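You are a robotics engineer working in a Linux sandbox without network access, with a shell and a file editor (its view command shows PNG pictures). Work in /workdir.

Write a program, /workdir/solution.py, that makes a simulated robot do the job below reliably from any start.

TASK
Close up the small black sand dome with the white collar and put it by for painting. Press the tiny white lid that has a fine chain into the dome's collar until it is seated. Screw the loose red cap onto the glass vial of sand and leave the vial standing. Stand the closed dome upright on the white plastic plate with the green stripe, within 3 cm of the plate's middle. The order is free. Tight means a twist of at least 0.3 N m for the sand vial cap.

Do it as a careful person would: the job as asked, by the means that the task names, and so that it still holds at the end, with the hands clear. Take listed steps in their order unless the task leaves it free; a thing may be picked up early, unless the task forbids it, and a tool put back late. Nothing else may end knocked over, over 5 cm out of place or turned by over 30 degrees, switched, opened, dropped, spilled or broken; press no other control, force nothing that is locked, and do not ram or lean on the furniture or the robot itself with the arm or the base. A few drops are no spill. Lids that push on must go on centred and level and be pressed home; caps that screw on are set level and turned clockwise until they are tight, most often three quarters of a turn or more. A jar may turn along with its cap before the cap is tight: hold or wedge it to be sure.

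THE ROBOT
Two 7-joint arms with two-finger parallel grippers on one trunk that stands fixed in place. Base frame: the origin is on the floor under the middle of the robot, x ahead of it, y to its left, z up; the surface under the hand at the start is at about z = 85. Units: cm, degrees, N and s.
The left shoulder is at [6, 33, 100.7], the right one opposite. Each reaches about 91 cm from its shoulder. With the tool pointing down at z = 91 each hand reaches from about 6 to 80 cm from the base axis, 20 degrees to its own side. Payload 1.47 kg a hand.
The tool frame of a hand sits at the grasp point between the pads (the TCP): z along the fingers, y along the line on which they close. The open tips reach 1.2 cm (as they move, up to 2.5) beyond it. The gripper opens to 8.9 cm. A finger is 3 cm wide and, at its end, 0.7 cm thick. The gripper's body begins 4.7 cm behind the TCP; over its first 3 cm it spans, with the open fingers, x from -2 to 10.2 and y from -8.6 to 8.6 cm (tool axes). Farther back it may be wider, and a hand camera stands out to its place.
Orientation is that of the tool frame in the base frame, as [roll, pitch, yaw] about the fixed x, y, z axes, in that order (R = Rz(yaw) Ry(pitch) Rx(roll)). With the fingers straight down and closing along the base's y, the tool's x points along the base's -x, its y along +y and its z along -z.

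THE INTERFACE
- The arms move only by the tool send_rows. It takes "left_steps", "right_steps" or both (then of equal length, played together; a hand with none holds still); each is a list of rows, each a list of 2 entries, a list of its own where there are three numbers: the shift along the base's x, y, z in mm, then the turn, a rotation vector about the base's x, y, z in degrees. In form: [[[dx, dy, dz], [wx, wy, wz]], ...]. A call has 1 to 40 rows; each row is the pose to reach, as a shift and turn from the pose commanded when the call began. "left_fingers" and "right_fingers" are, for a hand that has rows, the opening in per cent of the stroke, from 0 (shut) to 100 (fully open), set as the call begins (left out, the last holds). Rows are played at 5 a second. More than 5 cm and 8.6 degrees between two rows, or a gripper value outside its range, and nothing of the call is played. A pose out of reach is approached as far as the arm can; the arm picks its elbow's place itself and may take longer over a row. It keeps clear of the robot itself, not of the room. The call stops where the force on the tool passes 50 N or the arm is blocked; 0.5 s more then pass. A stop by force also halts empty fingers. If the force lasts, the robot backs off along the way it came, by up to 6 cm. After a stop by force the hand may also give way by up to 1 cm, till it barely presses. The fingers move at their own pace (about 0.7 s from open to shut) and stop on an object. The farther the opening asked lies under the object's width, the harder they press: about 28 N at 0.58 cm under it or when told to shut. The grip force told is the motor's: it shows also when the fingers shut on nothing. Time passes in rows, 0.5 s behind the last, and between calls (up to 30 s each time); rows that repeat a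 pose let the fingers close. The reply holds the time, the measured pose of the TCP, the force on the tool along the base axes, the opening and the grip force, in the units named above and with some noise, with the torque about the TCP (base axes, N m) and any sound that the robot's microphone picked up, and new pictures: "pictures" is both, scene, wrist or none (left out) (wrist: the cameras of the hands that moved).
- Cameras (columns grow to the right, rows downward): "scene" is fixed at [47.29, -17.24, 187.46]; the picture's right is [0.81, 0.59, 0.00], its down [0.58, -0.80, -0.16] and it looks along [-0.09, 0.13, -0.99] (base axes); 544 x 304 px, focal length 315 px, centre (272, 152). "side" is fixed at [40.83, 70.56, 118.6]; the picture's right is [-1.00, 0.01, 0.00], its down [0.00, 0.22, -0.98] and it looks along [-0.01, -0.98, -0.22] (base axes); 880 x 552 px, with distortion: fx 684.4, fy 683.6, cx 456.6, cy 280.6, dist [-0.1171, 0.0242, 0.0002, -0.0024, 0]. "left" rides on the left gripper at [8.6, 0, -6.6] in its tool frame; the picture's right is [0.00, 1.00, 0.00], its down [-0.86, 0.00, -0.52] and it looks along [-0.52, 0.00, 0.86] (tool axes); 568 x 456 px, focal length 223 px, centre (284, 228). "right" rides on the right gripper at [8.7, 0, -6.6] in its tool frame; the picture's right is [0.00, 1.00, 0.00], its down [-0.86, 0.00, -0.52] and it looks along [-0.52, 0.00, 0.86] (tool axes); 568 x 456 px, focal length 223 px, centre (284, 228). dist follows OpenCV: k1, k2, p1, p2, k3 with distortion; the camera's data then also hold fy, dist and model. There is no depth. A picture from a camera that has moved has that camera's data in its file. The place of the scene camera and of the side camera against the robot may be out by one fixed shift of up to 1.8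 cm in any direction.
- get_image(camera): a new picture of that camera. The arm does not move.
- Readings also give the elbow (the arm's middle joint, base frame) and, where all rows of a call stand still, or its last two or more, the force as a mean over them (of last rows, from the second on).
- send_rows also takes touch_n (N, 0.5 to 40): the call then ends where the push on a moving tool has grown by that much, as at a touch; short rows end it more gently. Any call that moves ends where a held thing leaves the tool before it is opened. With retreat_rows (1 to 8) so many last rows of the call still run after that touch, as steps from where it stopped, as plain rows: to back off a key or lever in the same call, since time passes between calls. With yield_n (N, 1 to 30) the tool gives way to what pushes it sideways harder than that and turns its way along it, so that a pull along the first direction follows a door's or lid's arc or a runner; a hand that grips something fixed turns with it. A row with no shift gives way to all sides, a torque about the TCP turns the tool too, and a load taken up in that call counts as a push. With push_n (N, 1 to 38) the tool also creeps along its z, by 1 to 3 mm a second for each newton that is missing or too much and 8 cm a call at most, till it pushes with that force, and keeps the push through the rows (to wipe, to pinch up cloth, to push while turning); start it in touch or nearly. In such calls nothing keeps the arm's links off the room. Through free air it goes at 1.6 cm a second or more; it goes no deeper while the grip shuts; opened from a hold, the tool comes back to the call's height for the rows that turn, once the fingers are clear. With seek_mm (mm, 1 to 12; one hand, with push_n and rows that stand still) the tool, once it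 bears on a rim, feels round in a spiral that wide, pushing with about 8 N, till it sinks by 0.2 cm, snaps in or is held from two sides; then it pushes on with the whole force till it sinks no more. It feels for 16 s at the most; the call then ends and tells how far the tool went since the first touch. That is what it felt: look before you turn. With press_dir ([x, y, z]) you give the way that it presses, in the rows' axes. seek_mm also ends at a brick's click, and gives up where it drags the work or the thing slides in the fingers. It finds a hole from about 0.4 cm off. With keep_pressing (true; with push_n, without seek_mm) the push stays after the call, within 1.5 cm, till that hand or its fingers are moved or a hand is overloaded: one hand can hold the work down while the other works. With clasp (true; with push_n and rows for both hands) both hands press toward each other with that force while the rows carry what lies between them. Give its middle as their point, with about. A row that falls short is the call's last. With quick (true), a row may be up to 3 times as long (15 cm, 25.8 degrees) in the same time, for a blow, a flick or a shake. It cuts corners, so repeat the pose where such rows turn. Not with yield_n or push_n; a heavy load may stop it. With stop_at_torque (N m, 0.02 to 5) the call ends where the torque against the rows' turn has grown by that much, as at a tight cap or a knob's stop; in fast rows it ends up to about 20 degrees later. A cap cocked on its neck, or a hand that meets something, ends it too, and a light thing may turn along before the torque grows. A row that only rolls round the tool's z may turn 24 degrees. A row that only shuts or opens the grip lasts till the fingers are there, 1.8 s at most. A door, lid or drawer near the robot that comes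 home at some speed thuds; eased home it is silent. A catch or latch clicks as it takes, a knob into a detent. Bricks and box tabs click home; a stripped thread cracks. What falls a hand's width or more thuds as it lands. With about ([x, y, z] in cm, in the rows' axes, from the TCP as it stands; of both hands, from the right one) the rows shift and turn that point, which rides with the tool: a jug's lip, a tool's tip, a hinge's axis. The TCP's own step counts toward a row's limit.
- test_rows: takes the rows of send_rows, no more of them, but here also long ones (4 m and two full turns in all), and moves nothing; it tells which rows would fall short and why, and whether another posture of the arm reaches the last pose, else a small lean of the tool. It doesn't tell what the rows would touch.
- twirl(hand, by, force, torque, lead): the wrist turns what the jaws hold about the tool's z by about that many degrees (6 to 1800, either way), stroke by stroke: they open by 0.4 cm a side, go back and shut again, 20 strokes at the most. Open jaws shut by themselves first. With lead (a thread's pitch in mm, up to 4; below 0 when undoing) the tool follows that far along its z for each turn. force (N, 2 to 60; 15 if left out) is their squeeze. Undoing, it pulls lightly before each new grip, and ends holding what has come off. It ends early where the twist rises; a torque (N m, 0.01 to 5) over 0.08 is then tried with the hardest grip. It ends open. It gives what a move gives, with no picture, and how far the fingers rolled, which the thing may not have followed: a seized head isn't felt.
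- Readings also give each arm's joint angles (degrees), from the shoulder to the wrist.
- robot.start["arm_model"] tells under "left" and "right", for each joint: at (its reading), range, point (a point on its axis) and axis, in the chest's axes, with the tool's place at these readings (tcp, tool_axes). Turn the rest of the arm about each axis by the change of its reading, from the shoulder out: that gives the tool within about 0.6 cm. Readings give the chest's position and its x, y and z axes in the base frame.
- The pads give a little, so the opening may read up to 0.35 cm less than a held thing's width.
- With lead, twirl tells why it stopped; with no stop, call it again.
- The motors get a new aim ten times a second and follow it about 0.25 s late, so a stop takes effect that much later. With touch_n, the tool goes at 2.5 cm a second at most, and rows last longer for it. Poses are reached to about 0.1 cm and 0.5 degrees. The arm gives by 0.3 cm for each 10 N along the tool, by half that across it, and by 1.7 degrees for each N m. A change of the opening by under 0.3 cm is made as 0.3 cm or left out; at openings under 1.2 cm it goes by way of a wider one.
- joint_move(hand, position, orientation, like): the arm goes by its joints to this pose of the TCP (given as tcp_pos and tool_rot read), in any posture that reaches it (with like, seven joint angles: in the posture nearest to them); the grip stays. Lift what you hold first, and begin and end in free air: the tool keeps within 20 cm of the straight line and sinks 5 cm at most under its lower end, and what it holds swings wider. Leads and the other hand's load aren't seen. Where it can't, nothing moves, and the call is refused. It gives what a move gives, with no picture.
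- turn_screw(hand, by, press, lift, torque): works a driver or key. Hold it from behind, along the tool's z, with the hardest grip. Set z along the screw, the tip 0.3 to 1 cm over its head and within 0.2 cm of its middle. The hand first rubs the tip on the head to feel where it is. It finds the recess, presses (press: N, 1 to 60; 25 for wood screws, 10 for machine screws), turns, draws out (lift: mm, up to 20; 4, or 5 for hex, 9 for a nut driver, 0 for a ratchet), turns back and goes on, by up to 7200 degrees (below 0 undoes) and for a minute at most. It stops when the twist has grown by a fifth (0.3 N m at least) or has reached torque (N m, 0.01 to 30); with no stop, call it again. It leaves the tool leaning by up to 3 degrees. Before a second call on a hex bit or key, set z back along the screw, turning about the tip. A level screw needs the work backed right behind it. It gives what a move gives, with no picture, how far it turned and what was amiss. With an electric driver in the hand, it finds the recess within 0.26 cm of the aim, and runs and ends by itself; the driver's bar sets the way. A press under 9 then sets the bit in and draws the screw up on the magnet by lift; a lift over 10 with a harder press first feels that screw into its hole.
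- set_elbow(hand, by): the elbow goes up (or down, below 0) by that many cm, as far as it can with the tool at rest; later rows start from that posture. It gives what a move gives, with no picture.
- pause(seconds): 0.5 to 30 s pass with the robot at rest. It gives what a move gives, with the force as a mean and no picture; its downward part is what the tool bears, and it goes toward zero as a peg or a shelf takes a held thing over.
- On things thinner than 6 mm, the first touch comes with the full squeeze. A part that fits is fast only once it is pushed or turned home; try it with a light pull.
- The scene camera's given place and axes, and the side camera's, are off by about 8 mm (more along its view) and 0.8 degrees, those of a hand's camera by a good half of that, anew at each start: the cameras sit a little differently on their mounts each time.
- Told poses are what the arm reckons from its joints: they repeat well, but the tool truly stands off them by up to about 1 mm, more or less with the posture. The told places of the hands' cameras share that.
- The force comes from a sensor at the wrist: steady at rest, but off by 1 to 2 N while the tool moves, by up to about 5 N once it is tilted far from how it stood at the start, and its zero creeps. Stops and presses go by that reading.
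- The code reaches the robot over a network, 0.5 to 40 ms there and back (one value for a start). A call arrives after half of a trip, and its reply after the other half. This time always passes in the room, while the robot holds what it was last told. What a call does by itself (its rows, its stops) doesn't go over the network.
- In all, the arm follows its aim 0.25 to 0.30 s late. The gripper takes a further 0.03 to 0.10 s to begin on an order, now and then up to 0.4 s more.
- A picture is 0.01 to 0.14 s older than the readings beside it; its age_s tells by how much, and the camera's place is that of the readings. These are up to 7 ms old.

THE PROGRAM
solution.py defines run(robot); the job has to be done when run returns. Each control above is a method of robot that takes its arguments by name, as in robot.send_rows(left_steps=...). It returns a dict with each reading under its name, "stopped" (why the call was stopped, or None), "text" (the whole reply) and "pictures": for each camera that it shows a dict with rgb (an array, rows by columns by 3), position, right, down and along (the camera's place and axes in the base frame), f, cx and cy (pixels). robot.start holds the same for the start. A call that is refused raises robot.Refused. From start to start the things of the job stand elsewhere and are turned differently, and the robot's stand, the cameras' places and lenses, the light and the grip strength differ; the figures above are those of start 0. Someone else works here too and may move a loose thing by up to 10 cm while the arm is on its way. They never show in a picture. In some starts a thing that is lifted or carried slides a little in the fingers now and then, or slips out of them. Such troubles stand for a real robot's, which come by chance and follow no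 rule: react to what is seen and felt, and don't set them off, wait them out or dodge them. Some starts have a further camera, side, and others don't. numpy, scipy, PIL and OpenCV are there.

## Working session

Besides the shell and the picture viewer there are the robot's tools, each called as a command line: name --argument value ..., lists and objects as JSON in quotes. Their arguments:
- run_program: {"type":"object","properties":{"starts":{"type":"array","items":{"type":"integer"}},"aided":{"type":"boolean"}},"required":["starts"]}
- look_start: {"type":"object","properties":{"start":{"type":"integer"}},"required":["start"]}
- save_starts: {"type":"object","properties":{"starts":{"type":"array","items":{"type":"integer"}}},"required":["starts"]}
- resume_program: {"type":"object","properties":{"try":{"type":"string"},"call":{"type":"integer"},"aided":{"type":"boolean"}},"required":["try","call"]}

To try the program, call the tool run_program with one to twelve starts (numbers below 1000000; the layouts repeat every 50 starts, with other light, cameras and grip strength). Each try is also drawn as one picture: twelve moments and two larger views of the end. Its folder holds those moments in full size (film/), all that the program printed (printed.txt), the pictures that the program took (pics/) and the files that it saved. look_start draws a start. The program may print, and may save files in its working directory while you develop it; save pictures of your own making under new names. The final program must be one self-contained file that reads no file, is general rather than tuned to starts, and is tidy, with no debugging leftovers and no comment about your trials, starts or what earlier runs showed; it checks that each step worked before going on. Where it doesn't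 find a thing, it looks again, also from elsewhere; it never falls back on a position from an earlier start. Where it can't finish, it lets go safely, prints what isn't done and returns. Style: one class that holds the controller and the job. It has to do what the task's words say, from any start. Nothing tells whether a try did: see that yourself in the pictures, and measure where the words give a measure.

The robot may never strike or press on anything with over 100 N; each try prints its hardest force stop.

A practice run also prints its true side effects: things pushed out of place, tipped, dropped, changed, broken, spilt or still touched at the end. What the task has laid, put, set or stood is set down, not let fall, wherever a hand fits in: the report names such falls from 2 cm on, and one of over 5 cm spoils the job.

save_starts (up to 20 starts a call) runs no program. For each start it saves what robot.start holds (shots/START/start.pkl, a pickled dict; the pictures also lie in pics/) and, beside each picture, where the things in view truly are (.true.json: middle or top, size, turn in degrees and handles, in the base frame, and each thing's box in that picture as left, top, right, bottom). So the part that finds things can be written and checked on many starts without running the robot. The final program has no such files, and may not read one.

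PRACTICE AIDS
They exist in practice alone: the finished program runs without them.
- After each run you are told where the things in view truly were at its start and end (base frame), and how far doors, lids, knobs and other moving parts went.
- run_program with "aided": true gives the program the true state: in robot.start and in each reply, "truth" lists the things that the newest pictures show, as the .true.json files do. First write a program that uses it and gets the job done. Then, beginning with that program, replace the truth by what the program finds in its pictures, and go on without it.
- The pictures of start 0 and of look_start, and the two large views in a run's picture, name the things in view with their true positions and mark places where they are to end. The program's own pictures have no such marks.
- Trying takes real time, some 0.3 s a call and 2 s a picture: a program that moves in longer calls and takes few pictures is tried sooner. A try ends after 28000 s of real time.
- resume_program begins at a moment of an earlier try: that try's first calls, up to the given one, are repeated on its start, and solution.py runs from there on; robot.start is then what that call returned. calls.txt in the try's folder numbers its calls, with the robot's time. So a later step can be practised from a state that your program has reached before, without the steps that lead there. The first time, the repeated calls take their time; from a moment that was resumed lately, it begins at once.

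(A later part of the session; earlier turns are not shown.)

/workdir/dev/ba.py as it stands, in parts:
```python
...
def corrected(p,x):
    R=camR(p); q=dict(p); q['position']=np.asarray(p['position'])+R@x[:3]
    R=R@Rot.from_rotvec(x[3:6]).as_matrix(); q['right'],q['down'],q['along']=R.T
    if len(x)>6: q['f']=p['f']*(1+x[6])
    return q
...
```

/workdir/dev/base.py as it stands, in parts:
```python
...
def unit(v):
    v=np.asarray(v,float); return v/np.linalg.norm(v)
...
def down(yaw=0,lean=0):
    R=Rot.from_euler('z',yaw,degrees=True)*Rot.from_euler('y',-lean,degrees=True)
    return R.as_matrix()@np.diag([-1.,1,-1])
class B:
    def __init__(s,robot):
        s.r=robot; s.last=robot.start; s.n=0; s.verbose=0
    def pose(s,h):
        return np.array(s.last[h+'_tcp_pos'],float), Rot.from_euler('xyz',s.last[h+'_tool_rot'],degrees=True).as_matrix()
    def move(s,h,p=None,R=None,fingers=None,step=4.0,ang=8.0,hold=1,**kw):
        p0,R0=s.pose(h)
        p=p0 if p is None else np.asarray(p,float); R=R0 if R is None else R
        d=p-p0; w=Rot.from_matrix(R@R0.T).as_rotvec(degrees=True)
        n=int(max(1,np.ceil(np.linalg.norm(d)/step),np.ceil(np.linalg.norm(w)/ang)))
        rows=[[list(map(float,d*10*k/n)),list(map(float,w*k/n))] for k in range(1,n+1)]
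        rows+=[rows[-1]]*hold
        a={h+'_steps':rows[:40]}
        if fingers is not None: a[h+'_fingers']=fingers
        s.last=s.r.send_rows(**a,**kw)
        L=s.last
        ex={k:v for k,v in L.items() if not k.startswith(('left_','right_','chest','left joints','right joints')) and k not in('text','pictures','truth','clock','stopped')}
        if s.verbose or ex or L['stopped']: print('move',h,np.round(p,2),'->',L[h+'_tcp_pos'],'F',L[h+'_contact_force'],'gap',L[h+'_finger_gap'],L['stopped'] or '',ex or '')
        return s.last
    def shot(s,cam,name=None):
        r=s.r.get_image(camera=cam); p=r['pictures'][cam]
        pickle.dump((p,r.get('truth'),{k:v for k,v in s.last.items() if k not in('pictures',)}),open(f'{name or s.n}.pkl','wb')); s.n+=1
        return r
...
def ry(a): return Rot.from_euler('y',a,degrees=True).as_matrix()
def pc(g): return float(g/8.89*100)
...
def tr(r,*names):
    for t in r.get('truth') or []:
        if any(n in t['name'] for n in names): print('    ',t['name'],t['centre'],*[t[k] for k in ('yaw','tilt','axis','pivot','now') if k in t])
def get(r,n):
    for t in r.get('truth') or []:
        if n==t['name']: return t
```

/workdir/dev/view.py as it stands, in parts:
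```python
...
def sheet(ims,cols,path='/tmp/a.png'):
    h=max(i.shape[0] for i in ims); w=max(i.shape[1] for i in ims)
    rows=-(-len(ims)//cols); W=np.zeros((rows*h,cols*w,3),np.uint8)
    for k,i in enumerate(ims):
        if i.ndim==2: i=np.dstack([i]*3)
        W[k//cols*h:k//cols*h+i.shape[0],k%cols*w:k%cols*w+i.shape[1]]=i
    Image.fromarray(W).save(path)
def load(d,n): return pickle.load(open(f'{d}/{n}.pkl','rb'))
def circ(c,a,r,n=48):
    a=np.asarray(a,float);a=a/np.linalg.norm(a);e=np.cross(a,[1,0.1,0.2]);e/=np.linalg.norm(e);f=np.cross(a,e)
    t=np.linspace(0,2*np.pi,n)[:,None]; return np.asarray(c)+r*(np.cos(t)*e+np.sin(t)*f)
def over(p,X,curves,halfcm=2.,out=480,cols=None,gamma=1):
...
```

View /tmp/a.png

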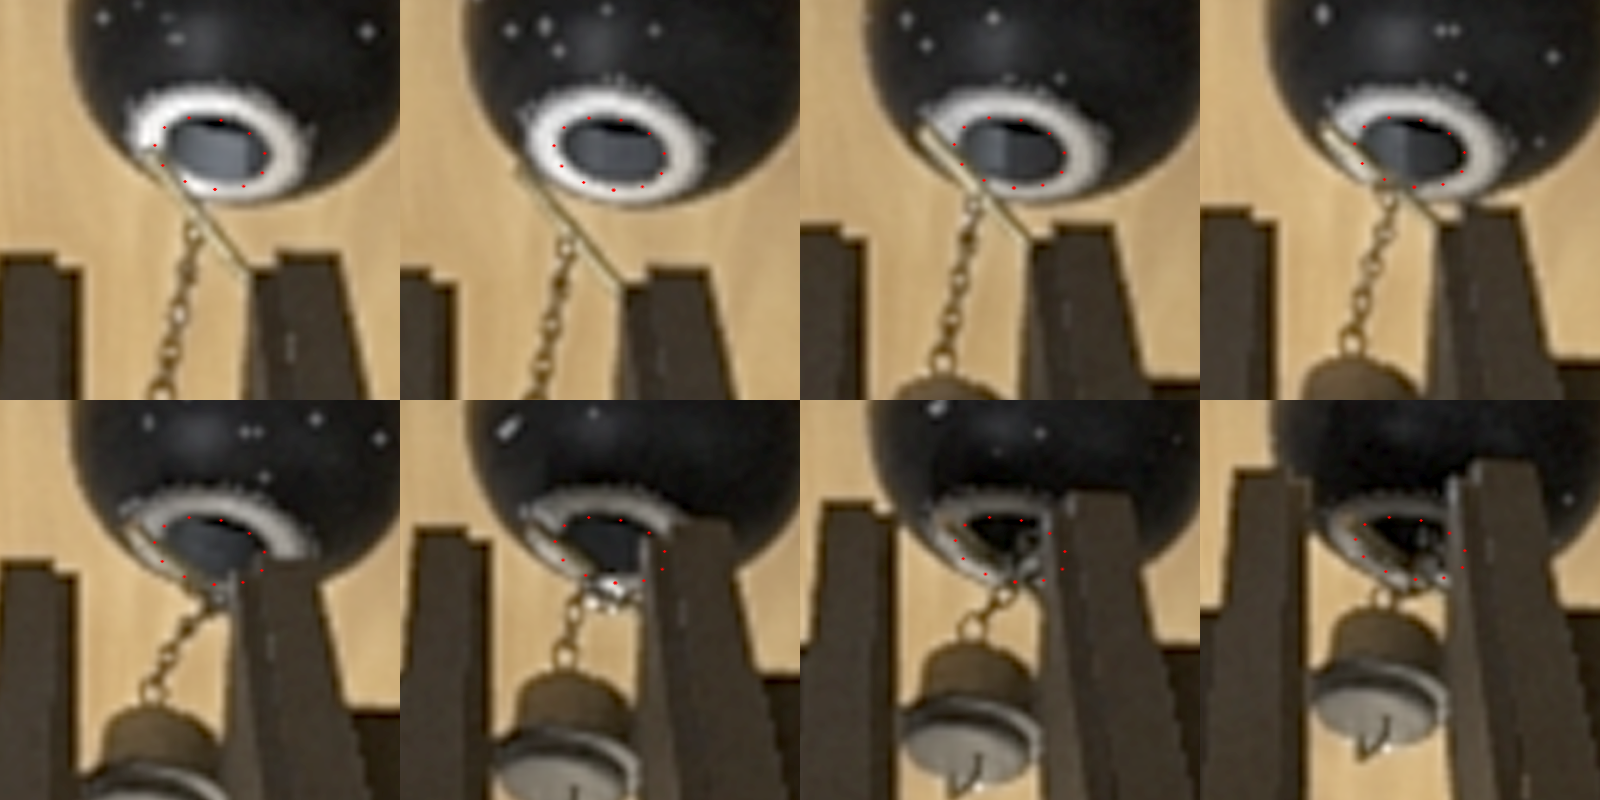

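```bash
cd /workdir; sed -n 14,21p runs/009_start11/calls.txt; cat > dev/e6.py <<'E'
def run(robot):
    b=B(robot)
    H=np.array([39.6,-3.4,89.4])
    r=b.shot('left'); t=get(r,'lid chain toggle'); p,R=b.pose('left')
    off=p-np.array(t['centre']); u=unit([.68,-.73,0]); Z=np.array([0,0,1.])
    def to(r,z,**k):
        b.move('left',H+u*r+Z*z+off,R,**k); tr(b.shot('left'),'toggle')
    to(1.8,.6,step=.5,hold=3)
    to(1.8,-.3,step=.2)
    to(1.8,-.9,step=.2)
    to(1.4,1.3,step=.6,hold=0)
    to(-.5,1.2,step=.6,hold=0)
    to(-.4,.4,step=.2,hold=0)
    to(0,-.3,step=.2,hold=0)
    to(0,-1.2,step=.2)
    to(0,-1.9,step=.2)
E
cat dev/base.py dev/e6.py > solution.py
```

```text
14 24.3 s send_rows
15 26.4 s send_rows
16 29.3 s send_rows
17 34.8 s pause
18 37.2 s send_rows
19 37.2 s get_image
20 39.7 s send_rows
21 39.7 s get_image
```

resume_program --try "runs/009_start11" --call 18 --aided true

```text
start 11: the program ran to its end; ended at 51 s after 19 calls; force stops 0; side effects: sand dome/cap is still touched; picture: runs/010_start11/film.png
truly, at the start (base frame, cm): sand dome middle [39.6, -3.4, 87.2], turned 10.0 degrees; sand vial middle [47.6, -8.1, 88.3], turned -149.0 degrees; styrene plate middle [36.7, -29.1, 85.2], turned 84.0 degrees; brass wire offcut middle [56.0, -3.5, 85.2], turned -88.0 degrees; sand vial cap middle [51.0, -23.0, 85.5], turned -90.0 degrees; pin vice middle [56.7, -15.3, 85.4], turned 84.0 degrees; ruled memo pad middle [64.7, 13.5, 85.2], turned -128.0 degrees; steam dome middle [69.4, 10.6, 89.4], turned -124.0 degrees; red marking pen middle [63.7, 22.6, 85.3], turned 136.0 degrees; lid chain toggle middle [66.9, 15.4, 85.6], turned to -9.2 degrees (shut 0.0, open 110.0); needle file middle [56.7,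 33.5, 85.1], turned -86.0 degrees; chained dome lid middle [68.6, 16.3, 86.0], turned 19.0 degrees; glue cap middle [72.2, 18.7, 92.0], turned -78.0 degrees; fine paint brush middle [59.9, -27.3, 85.3], turned 82.0 degrees; small parts bag middle [67.4, 21.4, 85.2]; glue bottle middle [72.2, 18.7, 89.1], turned -78.0 degrees
truly, at the end (base frame, cm): sand dome middle [39.6, -3.4, 87.2], turned 10.0 degrees; sand vial middle [47.6, -8.1, 88.3], turned -149.0 degrees; styrene plate middle [36.7, -29.1, 85.2], turned 84.0 degrees; chained dome lid middle [39.4, -3.5, 90.6], turned 54.0 degrees; brass wire offcut middle [56.0, -3.5, 85.2], turned -88.0 degrees; pin vice middle [56.7, -15.3, 85.4], turned 84.0 degrees; sand vial cap middle [51.0, -23.0, 85.5], turned -90.0 degrees; fine paint brush middle [59.9, -27.3, 85.3], turned 82.0 degrees; ruled memo pad middle [64.7, 13.5, 85.2], turned -128.0 degrees; engine black jar lid middle [70.0, -18.0, 88.8], turned -90.0 degrees; engine black paint jar middle [70.0, -18.0, 87.0], turned -90.0 degrees; steam dome middle [69.4, 10.6, 89.4], turned -124.0 degrees; soft dusting brush middle [64.5, -29.0, 85.5], turned 96.0 degrees; red marking pen middle [63.7, 22.6, 85.3], turned 136.0 degrees; sanding block middle [61.0, -45.0, 86.5], turned -82.0 degrees; small parts bag middle [67.4, 21.4, 85.2]
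truly, parts that move: lid chain toggle turns from 0 (shut) to 110 (open) degrees: -9.2 at the start, -9.2 to 11.8 on the way, 4.7 at the end
     lid chain toggle [40.8, -4.8, 90.0] [-0.65, 0.75, -0.12] [40.8, -4.8, 90.1] 10.5
     lid chain toggle [40.8, -4.7, 89.2] [-0.66, 0.74, 0.12] [40.8, -4.8, 89.3] 9.5
     lid chain toggle [40.9, -4.9, 88.7] [-0.7, 0.71, -0.06] [41.0, -5.0, 88.7] 7.9
     lid chain toggle [40.5, -4.4, 90.8] [-0.63, 0.75, -0.21] [40.5, -4.4, 90.9] 6.6
     lid chain toggle [39.3, -3.2, 90.7] [-0.6, 0.7, -0.38] [39.4, -3.3, 90.8] 6.2
     lid chain toggle [39.3, -3.1, 89.8] [-0.63, 0.73, -0.24] [39.3, -3.1, 89.9] 5.8
     lid chain toggle [39.5, -3.3, 89.2] [-0.66, 0.75, 0.03] [39.6, -3.4, 89.3] 5.1
```

```bash
cd /workdir/dev; python3 - <<'E'
from view import *; from ba import *
d='../runs/010_start11'; x=np.load('x11.npy')
out=[]
for i in range(10):
    p,tr,L=load(d,i); p=corrected(p,x)
    out.append(over(p,[39.9,-3.6,89.8],[],2.2,340,gamma=.7))
sheet(out,5)
E
```

```text
(no output)
```

View /tmp/a.png

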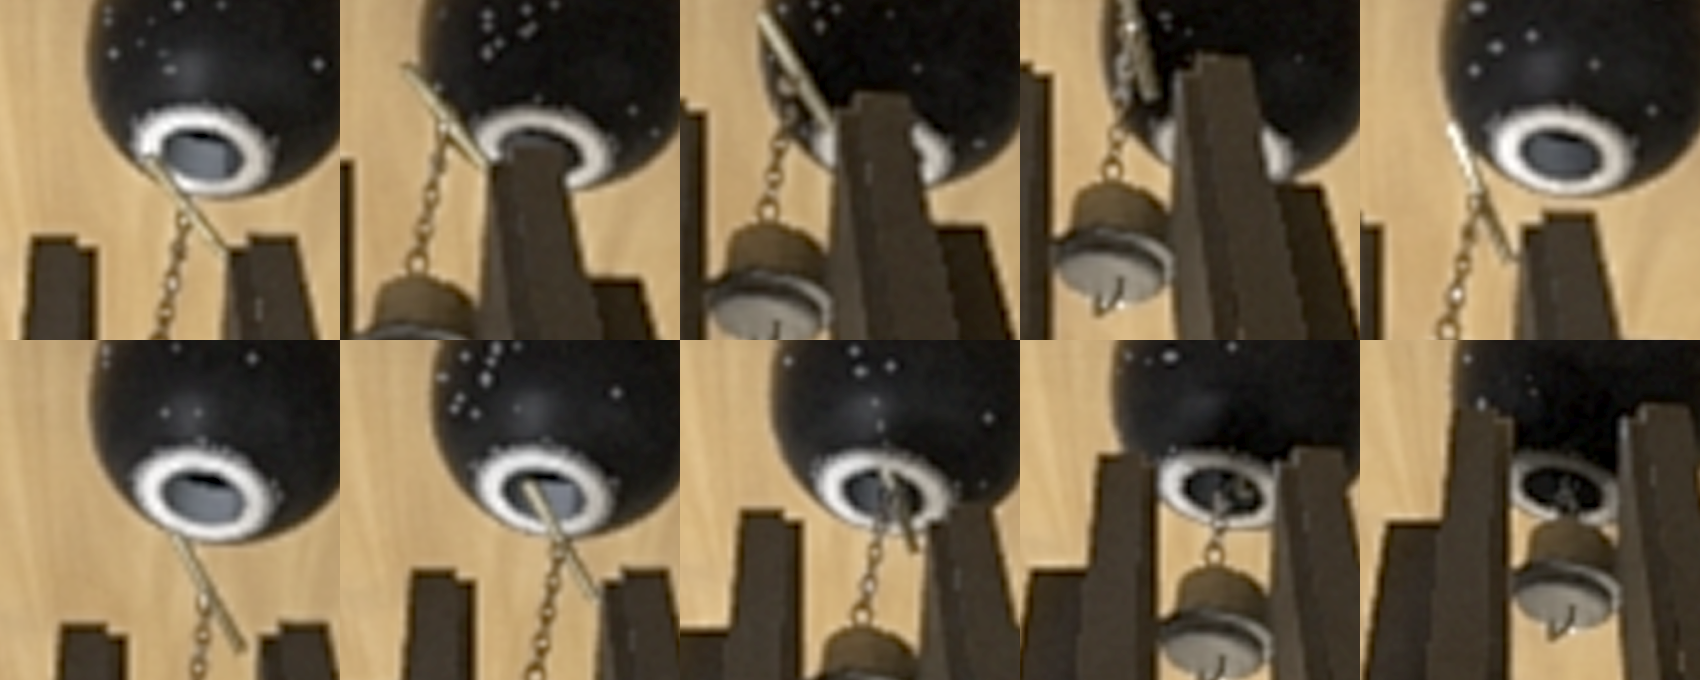

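```bash
cd /workdir; tail -2 runs/010_start11/calls.txt; cat > dev/e7.py <<'E'
def run(robot):
    b=B(robot); b.verbose=1
    H=np.array([39.6,-3.4,89.4])
    p,R=b.pose('left'); p=p+[.17,.1,0]
    b.move('left',p,R); tr(b.shot('left'),'dome lid')
    b.move('left',p-[0,0,1.3],R,step=.05,touch_n=3); tr(b.shot('left'),'dome lid','sand dome')
    b.move('left',None,None,fingers=pc(2.2),hold=4); tr(b.shot('left'),'dome lid','sand dome')
    p,R=b.pose('left')
    b.move('left',p+[0,0,3],R,step=1); tr(b.shot('left'),'dome lid','sand dome')
    b.move('left',H+[0,0,2.42+1.6],down(90),fingers=0,hold=3); 
    b.move('left',H+[0,0,2.42-.3],down(90),step=.08,touch_n=2); tr(b.shot('left'),'dome lid','sand dome')
    p,R=b.pose('left')
    for k in range(1,9):
        robot.send_rows(left_steps=[[[0,0,-1.5],[0,0,0]]]*3)
        b.last=r=robot.pause(seconds=.5); print(k,r['left_tcp_pos'],r['left_contact_force'],[l for l in r['text'].split('\n') if 'sound' in l or 'heard' in l])
    b.move('left',p+[0,0,3],R,step=1); tr(b.shot('left'),'dome lid','sand dome')
E
cat dev/base.py dev/e7.py > solution.py
```

```text
36 51.4 s send_rows
37 51.4 s get_image
```

resume_program --try "runs/010_start11" --call 36 --aided true

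```text
start 11: the program ran to its end; ended at 82 s after 29 calls; force stops 0; side effects: none; picture: runs/011_start11/film.png
truly, at the start (base frame, cm): sand dome middle [39.6, -3.4, 87.2], turned 10.0 degrees; sand vial middle [47.6, -8.1, 88.3], turned -149.0 degrees; styrene plate middle [36.7, -29.1, 85.2], turned 84.0 degrees; brass wire offcut middle [56.0, -3.5, 85.2], turned -88.0 degrees; sand vial cap middle [51.0, -23.0, 85.5], turned -90.0 degrees; pin vice middle [56.7, -15.3, 85.4], turned 84.0 degrees; ruled memo pad middle [64.7, 13.5, 85.2], turned -128.0 degrees; steam dome middle [69.4, 10.6, 89.4], turned -124.0 degrees; red marking pen middle [63.7, 22.6, 85.3], turned 136.0 degrees; lid chain toggle middle [66.9, 15.4, 85.6], turned to -9.2 degrees (shut 0.0, open 110.0); needle file middle [56.7, 33.5, 85.1], turned -86.0 degrees; chained dome lid middle [68.6, 16.3, 86.0], turned 19.0 degrees; glue cap middle [72.2, 18.7, 92.0], turned -78.0 degrees; fine paint brush middle [59.9, -27.3, 85.3], turned 82.0 degrees; small parts bag middle [67.4, 21.4, 85.2]; glue bottle middle [72.2, 18.7, 89.1], turned -78.0 degrees
truly, at the end (base frame, cm): sand dome middle [39.5, -3.2, 87.2], turned 9.0 degrees; sand vial middle [47.6, -8.1, 88.3], turned -149.0 degrees; styrene plate middle [36.7, -29.1, 85.2], turned 84.0 degrees; chained dome lid middle [39.6, -3.2, 89.6], turned 59.0 degrees; brass wire offcut middle [56.0, -3.5, 85.2], turned -88.0 degrees; pin vice middle [56.7, -15.3, 85.4], turned 84.0 degrees; sand vial cap middle [51.0, -23.0, 85.5], turned -90.0 degrees; ruled memo pad middle [64.7, 13.5, 85.2], turned -128.0 degrees; steam dome middle [69.4, 10.6, 89.4], turned -124.0 degrees; fine paint brush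 middle [59.9, -27.3, 85.3], turned 82.0 degrees; engine black jar lid middle [70.0, -18.0, 88.8], turned -90.0 degrees; engine black paint jar middle [70.0, -18.0, 87.0], turned -90.0 degrees; red marking pen middle [63.7, 22.6, 85.3], turned 136.0 degrees; soft dusting brush middle [64.5, -29.0, 85.5], turned 96.0 degrees; small parts bag middle [67.4, 21.4, 85.2]; sanding block middle [61.0, -45.0, 86.5], turned -82.0 degrees
truly, parts that move: lid chain toggle turns from 0 (shut) to 110 (open) degrees: -9.2 at the start, -9.2 to -9.2 on the way, -9.2 at the end
move left [39.09 -4.91 92.34] -> [39.15, -4.94, 92.36] F [0.3, 0.4, 0.3] gap 1.4  
     chained dome lid [39.6, -3.5, 90.6] 54.0 4
move left [39.09 -4.91 91.04] -> [39.07, -4.93, 91.71] F [-0.2, 0.3, 0.7] gap 1.4 stopped in row 17 (left hand): the force on the tool changed by as much as was asked; the commanded pose now lies on the row's line, as far along as the tool got {'stopped in row 17 (left hand)': "the force on the tool changed by as much as was asked; the commanded pose now lies on the row's line, as far along as the tool got"}
     sand dome [39.6, -3.4, 87.2] 10.0 0
     chained dome lid [39.5, -3.4, 90.0] 54.0 4
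move left [39.07 -4.93 91.71] -> [39.07, -4.93, 91.71] F [0.4, 0.1, 0.4] gap 2.16  
     sand dome [39.6, -3.4, 87.2] 10.0 0
     chained dome lid [39.8, -3.3, 89.7] 58.0 24
move left [39.07 -4.93 94.71] -> [39.08, -4.9, 94.76] F [-0.2, 0.2, 0.4] gap 2.16  
     sand dome [39.6, -3.4, 87.2] 10.0 0
     chained dome lid [39.8, -3.3, 89.7] 58.0 24
move left [39.6  -3.4  93.42] -> [39.61, -3.46, 93.39] F [0.1, -0.1, 0.1] gap 0.0  
move left [39.6  -3.4  91.52] -> [39.61, -3.38, 92.89] F [0.2, -0.1, 0.7] gap 0.0 stopped in row 9 (left hand): the force on the tool changed by as much as was asked; the commanded pose now lies on the row's line, as far along as the tool got {'stopped in row 9 (left hand)': "the force on the tool changed by as much as was asked; the commanded pose now lies on the row's line, as far along as the tool got"}
     sand dome [39.6, -3.4, 87.2] 10.0 0
     chained dome lid [39.7, -3.3, 89.7] 58.0 28
1 [39.62, -3.4, 92.86] [0.0, 0.1, 2.8] []
2 [39.63, -3.43, 92.84] [-0.5, 0.3, 4.3] []
3 [39.68, -3.48, 92.78] [-0.8, 0.6, 6.7] []
4 [39.71, -3.49, 92.75] [-1.1, 0.7, 8.4] []
5 [39.71, -3.5, 92.73] [-0.2, 1.0, 9.9] []
6 [39.75, -3.54, 92.7] [-0.6, 1.0, 12.4] []
7 [39.78, -3.58, 92.69] [-0.7, 1.3, 14.3] []
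8 [39.8, -3.63, 92.69] [-0.9, 1.3, 15.5] []
move left [39.61 -3.38 95.89] -> [39.43, -3.11, 94.91] F [-0.4, 0.1, 0.2] gap 0.0  
     sand dome [39.5, -3.2, 87.2] 9.0 0
     chained dome lid [39.6, -3.2, 89.6] 59.0 23
```

```bash
cd /workdir/dev; python3 - <<'E'
from view import *; from ba import *
d='../runs/011_start11'; x=np.load('x11.npy')
out=[]
for i in range(6):
    p,tr,L=load(d,i); p=corrected(p,x)
    out.append(over(p,[39.6,-3.4,89.8],[],1.8,300,gamma=.7))
sheet(out,6)
E
```

```text
(no output)
```

View /tmp/a.png

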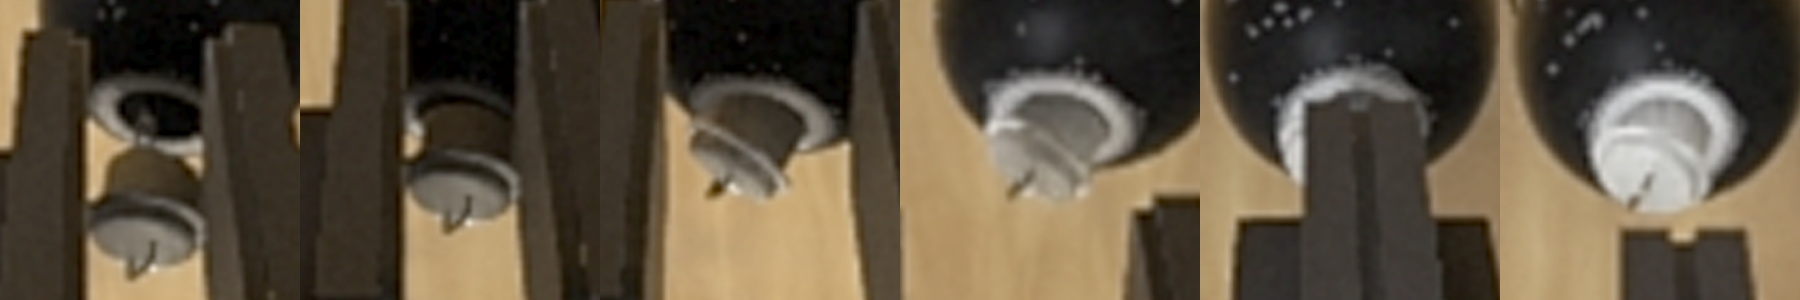

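```bash
cd /workdir; cat >> dev/base.py <<'E'
def brief(r,h):
    skip=('left_','right_','chest','left joints','right joints','clock')
    print('  ',r[h+'_tcp_pos'],r[h+'_tool_rot'],'F',r[h+'_contact_force'],'T',r[h+'_ft_torque'],'gap',r[h+'_finger_gap'],r[h+'_finger_force'],'t',r['clock'],[l for l in r['text'].split('\n') if not l.startswith(skip)])
    return r
STILL=[[0,0,0],[0,0,0]]
E
cat > dev/e7.py <<'E'
def run(robot):
    b=B(robot); b.verbose=1
    H=np.array([39.6,-3.4,89.4])
    p,R=b.pose('left'); p=p+[.17,.1,0]
    b.move('left',p-[0,0,.5],R,step=.2); tr(b.shot('left'),'dome lid')
    b.last=brief(robot.send_rows(left_steps=[STILL]*10,push_n=12,seek_mm=3,press_dir=[0,0,-1]),'left'); tr(b.shot('left'),'dome lid','sand dome')
    b.move('left',None,None,fingers=pc(2.2),hold=4); tr(b.shot('left'),'dome lid','sand dome')
    p,R=b.pose('left')
    b.move('left',p+[0,0,3],R,step=1); tr(b.shot('left'),'dome lid','sand dome')
    b.move('left',H+[0,0,2.42+1.6],down(90),fingers=0,hold=3); 
    b.move('left',H+[0,0,2.42-.3],down(90),step=.08,touch_n=2); tr(b.shot('left'),'dome lid','sand dome')
    p,R=b.pose('left')
    for k in range(1,9):
        b.last=brief(robot.send_rows(left_steps=[[[0,0,-2],[0,0,0]]]*3),'left')
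    b.move('left',p+[0,0,4],R,step=1); tr(b.shot('left'),'dome lid','sand dome')
E
sed -i "s/ex={k:v for k,v in L.items() if not k.startswith((/ex={k:v for k,v in L.items() if not k.startswith(('stopped',/" dev/base.py
cat dev/base.py dev/e7.py > solution.py
```

```text
(no output)
```

resume_program --try "runs/010_start11" --call 36 --aided true

```text
start 11: the program ran to its end; ended at 88 s after 21 calls; force stops 0; side effects: none; picture: runs/012_start11/film.png
truly, at the start (base frame, cm): sand dome middle [39.6, -3.4, 87.2], turned 10.0 degrees; sand vial middle [47.6, -8.1, 88.3], turned -149.0 degrees; styrene plate middle [36.7, -29.1, 85.2], turned 84.0 degrees; brass wire offcut middle [56.0, -3.5, 85.2], turned -88.0 degrees; sand vial cap middle [51.0, -23.0, 85.5], turned -90.0 degrees; pin vice middle [56.7, -15.3, 85.4], turned 84.0 degrees; ruled memo pad middle [64.7, 13.5, 85.2], turned -128.0 degrees; steam dome middle [69.4, 10.6, 89.4], turned -124.0 degrees; red marking pen middle [63.7, 22.6, 85.3], turned 136.0 degrees; lid chain toggle middle [66.9, 15.4, 85.6], turned to -9.2 degrees (shut 0.0, open 110.0); needle file middle [56.7, 33.5, 85.1], turned -86.0 degrees; chained dome lid middle [68.6, 16.3, 86.0], turned 19.0 degrees; glue cap middle [72.2, 18.7, 92.0], turned -78.0 degrees; fine paint brush middle [59.9, -27.3, 85.3], turned 82.0 degrees; small parts bag middle [67.4, 21.4, 85.2]; glue bottle middle [72.2, 18.7, 89.1], turned -78.0 degrees
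truly, at the end (base frame, cm): sand dome middle [39.8, -3.1, 87.2], turned 8.0 degrees; sand vial middle [47.6, -8.1, 88.3], turned -149.0 degrees; styrene plate middle [36.7, -29.1, 85.2], turned 84.0 degrees; chained dome lid middle [39.4, -3.4, 89.8], turned 54.0 degrees; brass wire offcut middle [56.0, -3.5, 85.2], turned -88.0 degrees; pin vice middle [56.7, -15.3, 85.4], turned 84.0 degrees; sand vial cap middle [51.0, -23.0, 85.5], turned -90.0 degrees; ruled memo pad middle [64.7, 13.5, 85.2], turned -128.0 degrees; steam dome middle [69.4, 10.6, 89.4], turned -124.0 degrees; fine paint brush middle [59.9, -27.3, 85.3], turned 82.0 degrees; engine black jar lid middle [70.0, -18.0, 88.8], turned -90.0 degrees; engine black paint jar middle [70.0, -18.0, 87.0], turned -90.0 degrees; red marking pen middle [63.7, 22.6, 85.3], turned 136.0 degrees; soft dusting brush middle [64.5, -29.0, 85.5], turned 96.0 degrees; small parts bag middle [67.4, 21.4, 85.2]; sanding block middle [61.0, -45.0, 86.5], turned -82.0 degrees
truly, parts that move: lid chain toggle turns from 0 (shut) to 110 (open) degrees: -9.2 at the start, -9.2 to -9.2 on the way, -9.2 at the end
move left [39.09 -4.91 91.84] -> [39.13, -4.91, 91.82] F [0.1, 0.3, 0.1] gap 1.4  
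     chained dome lid [39.6, -3.4, 90.1] 54.0 4
   [39.16, -5.26, 91.54] [-167.2, 15.0, -88.4] F [2.0, 1.5, 7.9] T [0.12, -0.02, -0.05] gap 1.4 27.7 t 69.9 ['the left tool went since the first touch: [0.05, -0.2, -0.14]']
     sand dome [39.9, -3.3, 87.2] 10.0 3
     chained dome lid [39.6, -3.8, 89.8] 55.0 3
move left [39.16 -5.26 91.54] -> [39.14, -5.27, 91.56] F [0.0, 0.4, 0.2] gap 2.23  
     sand dome [39.8, -3.3, 87.2] 9.0 0
     chained dome lid [39.6, -3.6, 89.8] 54.0 0
move left [39.14 -5.27 94.56] -> [38.97, -5.18, 94.02] F [0.3, -0.2, 0.3] gap 2.23  
     sand dome [39.8, -3.3, 87.2] 9.0 0
     chained dome lid [39.6, -3.6, 89.8] 54.0 0
move left [39.6  -3.4  93.42] -> [39.64, -3.38, 93.47] F [-0.2, 0.1, 0.3] gap 0.0  
move left [39.6  -3.4  91.52] -> [39.61, -3.4, 93.0] F [0.2, -0.1, 1.2] gap 0.0 stopped in row 9 (left hand): the force on the tool changed by as much as was asked; the commanded pose now lies on the row's line, as far along as the tool got 
     sand dome [39.8, -3.3, 87.2] 9.0 0
     chained dome lid [39.6, -3.6, 89.8] 54.0 1
   [39.63, -3.43, 92.99] [179.9, -0.2, -90.1] F [-0.1, 0.3, 3.6] T [0.0, 0.04, -0.02] gap 0.0 22.0 t 78.6 []
   [39.64, -3.43, 92.98] [180.0, -0.4, -90.2] F [-0.7, 0.4, 6.6] T [-0.01, 0.03, -0.02] gap 0.0 22.1 t 79.7 []
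   [39.66, -3.52, 92.99] [-179.9, -0.5, -90.2] F [-1.3, 0.7, 9.1] T [-0.03, 0.03, -0.02] gap 0.0 22.1 t 80.8 []
   [39.69, -3.58, 92.98] [-179.8, -0.6, -90.2] F [-1.3, 0.7, 12.4] T [0.0, 0.07, -0.03] gap 0.0 22.3 t 82.0 []
   [39.69, -3.62, 92.98] [-179.6, -0.8, -90.1] F [-0.7, 0.9, 14.6] T [-0.01, 0.04, -0.02] gap 0.0 21.9 t 83.1 []
   [39.73, -3.71, 92.98] [-179.6, -0.9, -90.1] F [-1.5, 1.0, 17.4] T [-0.01, 0.0, -0.02] gap 0.0 22.0 t 84.2 []
   [39.76, -3.75, 92.98] [-179.5, -1.0, -90.2] F [-1.5, 0.9, 20.2] T [-0.01, 0.02, -0.02] gap 0.0 21.7 t 85.3 []
   [39.82, -3.81, 92.96] [-179.4, -1.1, -90.2] F [-1.6, 0.8, 21.2] T [-0.02, 0.01, -0.02] gap 0.0 21.9 t 86.5 []
move left [39.61 -3.4  97.  ] -> [39.34, -2.96, 95.44] F [-0.2, 0.3, 0.4] gap 0.0  
     sand dome [39.8, -3.1, 87.2] 8.0 0
     chained dome lid [39.4, -3.4, 89.8] 54.0 0
```

```bash
cd /workdir/dev; python3 - <<'E'
from view import *; from ba import *
d='../runs/012_start11'; x=np.load('x11.npy')
out=[]
for i in (0,1,2,3,5):
    p,tr,L=load(d,i); p=corrected(p,x)
    c=np.array([t['centre'] for t in tr if t['name']=='chained dome lid'][0]);h=np.array([t['centre'] for t in tr if t['name']=='sand dome'][0]);Z=np.array([0,0,1])
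    out.append(over(p,[39.6,-3.4,89.8],[circ(c+Z*.1,Z,.7,16),circ(c-Z*.55,Z,.56,16),circ(h+Z*2.2,Z,.95,16)] if i>2 else [],1.6,380,gamma=.7))
sheet(out,5)
E
```

```text
(no output)
```

View /tmp/a.png

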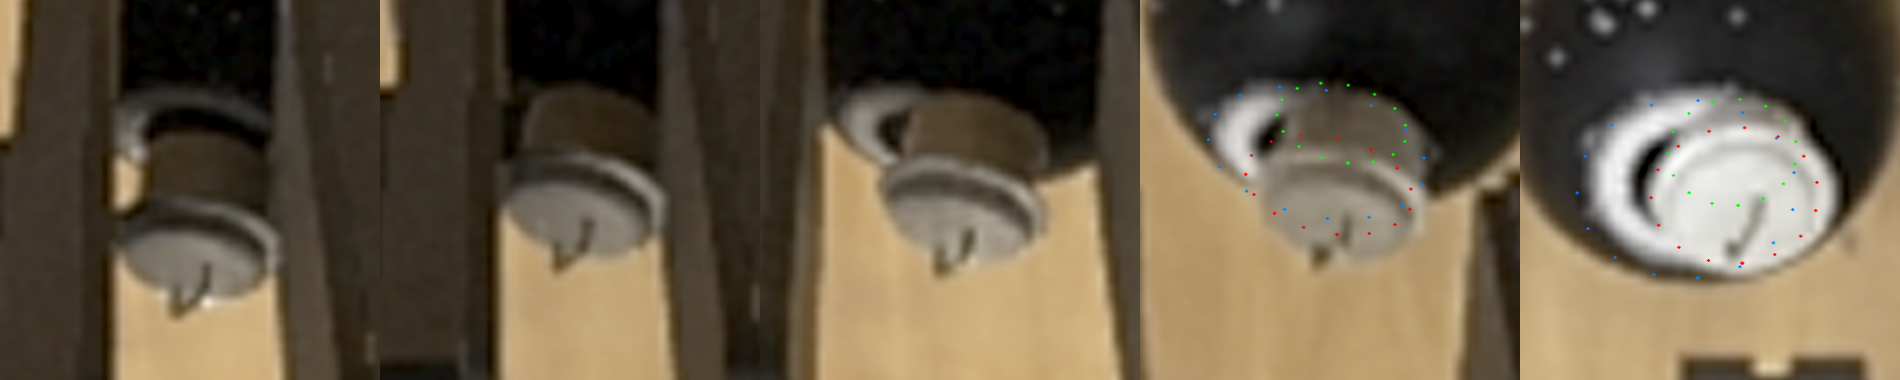

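```bash
cd /workdir; tail -2 runs/012_start11/calls.txt; python3 - <<'E'
s=open('dev/base.py').read()
s=s.replace("s.n=0; s.verbose=0","s.n=0; s.verbose=0; s.cmd={h:s.pose(h) for h in('left','right')}")
s=s.replace("        p0,R0=s.pose(h)\n","        p0,R0=s.cmd[h]\n")
s=s.replace("        L=s.last\n","        L=s.last\n        s.cmd[h]=(p,R) if not L['stopped'] and np.linalg.norm(s.pose(h)[0]-p)<(.3 if not kw.get('push') else 9) else s.pose(h)\n        if np.linalg.norm(L[h+'_contact_force'])>2.5 and not L['stopped']: s.cmd[h]=(p,R)\n")
open('dev/base.py','w').write(s)
E
cat > dev/e8.py <<'E'
def run(robot):
    b=B(robot)
    H=np.array([39.8,-3.1,89.4]); C=np.array([39.4,-3.4,0]); R=down(90); Z=np.array([0,0,1.])
    b.move('left',C+Z*94,R,fingers=pc(2.4),hold=4)
    b.move('left',C+Z*92.06,R,step=.5,hold=2)
    b.move('left',None,None,fingers=pc(1.25),hold=5); r=b.shot('left'); tr(r,'dome lid','sand dome'); brief(b.last,'left')
    b.move('left',C+Z*92.3,R,step=.5); r=b.shot('left'); tr(r,'dome lid','sand dome')
    P=np.r_[H[:2],92.3]
    for dx,dy in [(0,0),(.06,0),(.12,0),(.18,0),(-.06,0),(-.12,0),(-.18,0),(0,.06),(0,.12),(0,.18),(0,-.06),(0,-.12),(0,-.18)]:
        q=P+[dx,dy,0]
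        b.move('left',q,R,step=.3,hold=2); a=b.pose('left')[0]
        b.move('left',q-Z*.65,R,step=.65/12,hold=0,touch_n=1.5); print(dx,dy,a,b.pose('left')[0],b.last['left_contact_force'])
        b.move('left',q,R,step=.3)
    r=b.shot('left'); tr(r,'dome lid','sand dome')
E
sed -i "s/if s.verbose or ex or L\['stopped'\]/if s.verbose or ex or (L['stopped'] and 'as was asked' not in L['stopped'])/" dev/base.py
cat dev/base.py dev/e8.py > solution.py
```

```text
56 88.2 s send_rows
57 88.2 s get_image
```

resume_program --try "runs/012_start11" --call 56 --aided true

```text
start 11: the program ran to its end; ended at 148 s after 46 calls; force stops 0; side effects: sand dome/cap is still touched; picture: runs/013_start11/film.png
truly, at the start (base frame, cm): sand dome middle [39.6, -3.4, 87.2], turned 10.0 degrees; sand vial middle [47.6, -8.1, 88.3], turned -149.0 degrees; styrene plate middle [36.7, -29.1, 85.2], turned 84.0 degrees; brass wire offcut middle [56.0, -3.5, 85.2], turned -88.0 degrees; sand vial cap middle [51.0, -23.0, 85.5], turned -90.0 degrees; pin vice middle [56.7, -15.3, 85.4], turned 84.0 degrees; ruled memo pad middle [64.7, 13.5, 85.2], turned -128.0 degrees; steam dome middle [69.4, 10.6, 89.4], turned -124.0 degrees; red marking pen middle [63.7, 22.6, 85.3], turned 136.0 degrees; lid chain toggle middle [66.9, 15.4, 85.6], turned to -9.2 degrees (shut 0.0, open 110.0); needle file middle [56.7, 33.5, 85.1], turned -86.0 degrees; chained dome lid middle [68.6, 16.3, 86.0], turned 19.0 degrees; glue cap middle [72.2, 18.7, 92.0], turned -78.0 degrees; fine paint brush middle [59.9, -27.3, 85.3], turned 82.0 degrees; small parts bag middle [67.4, 21.4, 85.2]; glue bottle middle [72.2, 18.7, 89.1], turned -78.0 degrees
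truly, at the end (base frame, cm): sand dome middle [40.0, -3.1, 87.2], turned 8.0 degrees; sand vial middle [47.6, -8.1, 88.3], turned -149.0 degrees; styrene plate middle [36.7, -29.1, 85.2], turned 84.0 degrees; chained dome lid middle [39.8, -3.3, 90.0], turned 54.0 degrees; brass wire offcut middle [56.0, -3.5, 85.2], turned -88.0 degrees; pin vice middle [56.7, -15.3, 85.4], turned 84.0 degrees; sand vial cap middle [51.0, -23.0, 85.5], turned -90.0 degrees; ruled memo pad middle [64.7, 13.5, 85.2], turned -128.0 degrees; steam dome middle [69.4, 10.6, 89.4], turned -124.0 degrees; fine paint brush middle [59.9, -27.3, 85.3], turned 82.0 degrees; engine black jar lid middle [70.0, -18.0, 88.8], turned -90.0 degrees; engine black paint jar middle [70.0, -18.0, 87.0], turned -90.0 degrees; red marking pen middle [63.7, 22.6, 85.3], turned 136.0 degrees; soft dusting brush middle [64.5, -29.0, 85.5], turned 96.0 degrees; small parts bag middle [67.4, 21.4, 85.2]; sanding block middle [61.0, -45.0, 86.5], turned -82.0 degrees
truly, parts that move: lid chain toggle turns from 0 (shut) to 110 (open) degrees: -9.2 at the start, -9.2 to -9.2 on the way, -9.2 at the end
     sand dome [39.8, -3.1, 87.2] 8.0 0
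     chained dome lid [39.4, -3.4, 89.8] 54.0 1
   [39.41, -3.42, 92.06] [179.7, 0.1, -89.6] F [-0.2, 0.2, 0.7] T [-0.04, -0.02, -0.01] gap 1.44 16.8 t 93.6 []
     sand dome [39.8, -3.1, 87.2] 8.0 0
     chained dome lid [39.5, -3.4, 90.0] 54.0 1
0 0 [39.79 -3.13 92.25] [39.78 -3.11 91.81] [0.0, 0.0, 0.7]
0.06 0 [39.85 -3.08 92.28] [39.88 -3.13 92.07] [0.4, 0.0, 0.9]
0.12 0 [39.99 -3.05 92.23] [39.97 -3.09 92.06] [0.2, -0.1, 1.0]
0.18 0 [39.89 -3.14 92.26] [39.92 -3.12 92.07] [0.2, 0.1, 0.9]
-0.06 0 [39.78 -3.08 92.24] [39.77 -3.07 92.07] [0.0, 0.4, 0.5]
-0.12 0 [39.73 -3.09 92.32] [39.71 -3.08 92.06] [-0.2, 0.1, 0.8]
-0.18 0 [39.65 -3.1  92.29] [39.57 -3.13 92.06] [0.1, 0.2, 0.6]
0 0.06 [39.85 -3.04 92.26] [39.81 -3.01 92.07] [0.0, 0.0, 0.6]
0 0.12 [39.83 -2.99 92.24] [39.83 -3.02 92.08] [-0.1, -0.1, 0.9]
0 0.18 [39.81 -2.92 92.27] [39.81 -2.91 92.06] [0.0, 0.3, 0.8]
0 -0.06 [39.8  -3.12 92.25] [39.79 -3.13 92.07] [-0.1, -0.1, 1.0]
0 -0.12 [39.83 -3.21 92.29] [39.76 -3.22 92.04] [-0.1, 0.4, 0.5]
0 -0.18 [39.82 -3.29 92.29] [39.83 -3.28 92.06] [0.2, 0.3, 0.9]
     sand dome [40.0, -3.1, 87.2] 8.0 0
     chained dome lid [39.8, -3.3, 90.0] 54.0 1
```

```bash
cd /workdir; tail -2 runs/013_start11/calls.txt; cat > dev/e9.py <<'E'
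def run(robot):
    b=B(robot); R=down(90); Z=np.array([0,0,1.])
    b.move('left',[39.88,-3.2,92.15],R,step=.2)
    b.last=brief(robot.send_rows(left_steps=[STILL]*5,push_n=10,seek_mm=3),'left'); r=b.shot('left'); tr(r,'dome lid','sand dome')
    b.cmd['left']=b.pose('left')
    b.move('left',None,None,fingers=pc(2.2),hold=4); brief(b.last,'left'); r=b.shot('left'); tr(r,'dome lid','sand dome')
    H=np.array(get(r,'sand dome')['centre'])+Z*2.2
    b.move('left',H+Z*4.5,R,step=1); tr(b.shot('left'),'dome lid','sand dome')
    b.move('left',H+[0,0,2.42+1.6],down(90),fingers=0,hold=3); 
    b.move('left',H+[0,0,2.42-.3],down(90),step=.08,touch_n=2); brief(b.last,'left'); tr(b.shot('left'),'dome lid','sand dome')
    p,R=b.pose('left')
    for k in range(1,9):
        b.last=brief(robot.send_rows(left_steps=[[[0,0,-2],[0,0,0]]]*3),'left')
    b.move('left',p+[0,0,5],R,step=1); tr(b.shot('left'),'dome lid','sand dome')
E
cat dev/base.py dev/e9.py > solution.py
```

```text
101 148.0 s send_rows
102 148.0 s get_image
```

resume_program --try "runs/013_start11" --call 101 --aided true

```text
start 11: the program ran to its end; ended at 184 s after 20 calls; force stops 0; side effects: none; picture: runs/014_start11/film.png
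truly, at the start (base frame, cm): sand dome middle [39.6, -3.4, 87.2], turned 10.0 degrees; sand vial middle [47.6, -8.1, 88.3], turned -149.0 degrees; styrene plate middle [36.7, -29.1, 85.2], turned 84.0 degrees; brass wire offcut middle [56.0, -3.5, 85.2], turned -88.0 degrees; sand vial cap middle [51.0, -23.0, 85.5], turned -90.0 degrees; pin vice middle [56.7, -15.3, 85.4], turned 84.0 degrees; ruled memo pad middle [64.7, 13.5, 85.2], turned -128.0 degrees; steam dome middle [69.4, 10.6, 89.4], turned -124.0 degrees; red marking pen middle [63.7, 22.6, 85.3], turned 136.0 degrees; lid chain toggle middle [66.9, 15.4, 85.6], turned to -9.2 degrees (shut 0.0, open 110.0); needle file middle [56.7, 33.5, 85.1], turned -86.0 degrees; chained dome lid middle [68.6, 16.3, 86.0], turned 19.0 degrees; glue cap middle [72.2, 18.7, 92.0], turned -78.0 degrees; fine paint brush middle [59.9, -27.3, 85.3], turned 82.0 degrees; small parts bag middle [67.4, 21.4, 85.2]; glue bottle middle [72.2, 18.7, 89.1], turned -78.0 degrees
truly, at the end (base frame, cm): sand dome middle [39.6, -3.2, 87.2], turned 6.0 degrees; sand vial middle [47.6, -8.1, 88.3], turned -149.0 degrees; styrene plate middle [36.7, -29.1, 85.2], turned 84.0 degrees; chained dome lid middle [39.7, -3.1, 89.6], turned 52.0 degrees; brass wire offcut middle [56.0, -3.5, 85.2], turned -88.0 degrees; pin vice middle [56.7, -15.3, 85.4], turned 84.0 degrees; sand vial cap middle [51.0, -23.0, 85.5], turned -90.0 degrees; ruled memo pad middle [64.7, 13.5, 85.2], turned -128.0 degrees; steam dome middle [69.4, 10.6, 89.4], turned -124.0 degrees; fine paint brush middle [59.9, -27.3, 85.3], turned 82.0 degrees; engine black jar lid middle [70.0, -18.0, 88.8], turned -90.0 degrees; engine black paint jar middle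 [70.0, -18.0, 87.0], turned -90.0 degrees; red marking pen middle [63.7, 22.6, 85.3], turned 136.0 degrees; soft dusting brush middle [64.5, -29.0, 85.5], turned 96.0 degrees; small parts bag middle [67.4, 21.4, 85.2]; sanding block middle [61.0, -45.0, 86.5], turned -82.0 degrees
truly, parts that move: lid chain toggle turns from 0 (shut) to 110 (open) degrees: -9.2 at the start, -9.2 to -9.2 on the way, -9.2 at the end
   [39.71, -3.22, 91.81] [-179.6, -0.8, -90.8] F [-0.7, -1.5, 8.9] T [-0.09, 0.04, 0.02] gap 1.4 16.3 t 166.3 ['the left tool went since the first touch: [-0.24, 0.05, -0.22]']
     sand dome [39.7, -3.2, 87.2] 7.0 0
     chained dome lid [39.7, -3.3, 89.8] 55.0 5
   [39.72, -3.2, 91.82] [-179.6, -0.8, -90.8] F [0.0, 0.0, 0.7] T [0.0, 0.01, 0.0] gap 2.2 0.0 t 168.5 []
     sand dome [39.7, -3.2, 87.2] 7.0 0
     chained dome lid [39.8, -3.1, 89.6] 52.0 24
     sand dome [39.7, -3.2, 87.2] 7.0 0
     chained dome lid [39.8, -3.1, 89.6] 52.0 24
   [39.67, -3.21, 92.89] [179.9, -0.3, -90.1] F [-0.5, 0.0, 1.0] T [0.0, -0.04, -0.01] gap 0.0 22.4 t 173.4 ["stopped in row 9 (left hand): the force on the tool changed by as much as was asked; the commanded pose now lies on the row's line, as far along as the tool got"]
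     sand dome [39.7, -3.2, 87.2] 7.0 0
     chained dome lid [39.8, -3.1, 89.6] 52.0 24
   [39.7, -3.24, 92.87] [-180.0, -0.4, -90.1] F [-0.7, 0.6, 3.5] T [-0.02, -0.03, -0.01] gap 0.0 22.0 t 174.5 []
   [39.71, -3.24, 92.85] [-179.9, -0.5, -90.1] F [-1.3, 0.6, 6.3] T [0.01, -0.04, -0.01] gap 0.0 21.8 t 175.6 []
   [39.77, -3.26, 92.83] [-179.9, -0.3, -90.1] F [-1.7, 1.0, 9.7] T [0.07, 0.01, 0.0] gap 0.0 22.0 t 176.8 []
   [39.81, -3.32, 92.84] [-179.8, -0.3, -90.0] F [-1.4, 1.7, 11.4] T [0.04, -0.03, 0.0] gap 0.0 22.0 t 177.9 []
   [39.82, -3.32, 92.83] [-179.7, -0.4, -90.0] F [-1.4, 1.8, 13.9] T [0.06, 0.0, -0.01] gap 0.0 21.5 t 179.0 []
   [39.84, -3.37, 92.82] [-179.6, -0.5, -90.0] F [-1.7, 2.1, 16.8] T [0.1, 0.06, 0.0] gap 0.0 22.3 t 180.1 []
   [39.82, -3.38, 92.81] [-179.5, -0.6, -90.0] F [-2.1, 2.4, 19.7] T [0.08, 0.04, 0.0] gap 0.0 22.0 t 181.3 []
   [39.85, -3.42, 92.8] [-179.5, -0.7, -90.1] F [-3.2, 2.7, 22.6] T [0.12, 0.01, 0.0] gap 0.0 21.9 t 182.4 []
     sand dome [39.6, -3.2, 87.2] 6.0 0
     chained dome lid [39.7, -3.1, 89.6] 52.0 23
```

```bash
cd /workdir; cat >> dev/base.py <<'E'
def path(b,h,poses,**kw):
    p0,R0=b.cmd[h]
    rows=[[[float(v) for v in (p-p0)*10],[float(v) for v in Rot.from_matrix(R@R0.T).as_rotvec(degrees=True)]] for p,R in poses]
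    b.last=b.r.send_rows(**{h+'_steps':rows},**kw)
    b.cmd[h]=b.pose(h) if b.last['stopped'] else poses[-1]
    return b.last
E
cat > dev/e10.py <<'E'
def run(robot):
    b=B(robot); R=down(90); Z=np.array([0,0,1.])
    C=np.array([39.4,-3.4,0])
    b.move('left',C+Z*94,R,fingers=pc(2.4),hold=4)
    b.move('left',C+Z*92.18,R,step=.5,hold=2)
    b.move('left',None,None,fingers=pc(1.0),hold=5); brief(b.last,'left')
    b.move('left',C+Z*92.6,R,step=.5); r=b.shot('left'); tr(r,'dome lid','sand dome')
    E=np.array([.56,0,2.8]); e=R[:,0]; n=R[:,1]
    def at(p,al):
        Q=R@ry(-al); return p-Q@E,Q
    for lat,s0 in ((0,.3),(.15,.3),(-.15,.3),(.22,.4),(-.22,.2)):
        H=np.array(get(r,'sand dome')['centre']); H[2]=89.38
        q=H+e*(.56-s0)+n*lat
        b.move('left',*at(q+Z*.3,18),step=.5,ang=4,hold=2)
        b.move('left',*at(q-Z*.3,18),step=.05,touch_n=1,hold=0)
        p,Q=b.pose('left'); z=(p+Q@E)[2]; q[2]=z
        print('lat',lat,s0,'touch depth',round(89.38-z,2))
        path(b,'left',[at(q+e*.55*k-Z*.04*k,18) for k in np.linspace(.1,1,10)]); q=q+e*.55-Z*.04
        brief(b.last,'left'); r=b.shot('left'); tr(r,'dome lid','sand dome')
        path(b,'left',[at(q+e*.15*k,18*(1-k)) for k in np.linspace(.1,1,10)]); q=q+e*.15
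        brief(b.last,'left')
        b.move('left',*at(q-Z*.5,0),step=.05,touch_n=2,hold=0)
        p,Q=b.pose('left'); print('depth',round(89.38-(p+Q@E)[2],2)); r=b.shot('left'); tr(r,'dome lid','sand dome')
        b.move('left',p+Z*.9,R,step=.1); r=b.shot('left'); tr(r,'dome lid','sand dome')
E
cat dev/base.py dev/e10.py > solution.py
```

```text
(no output)
```

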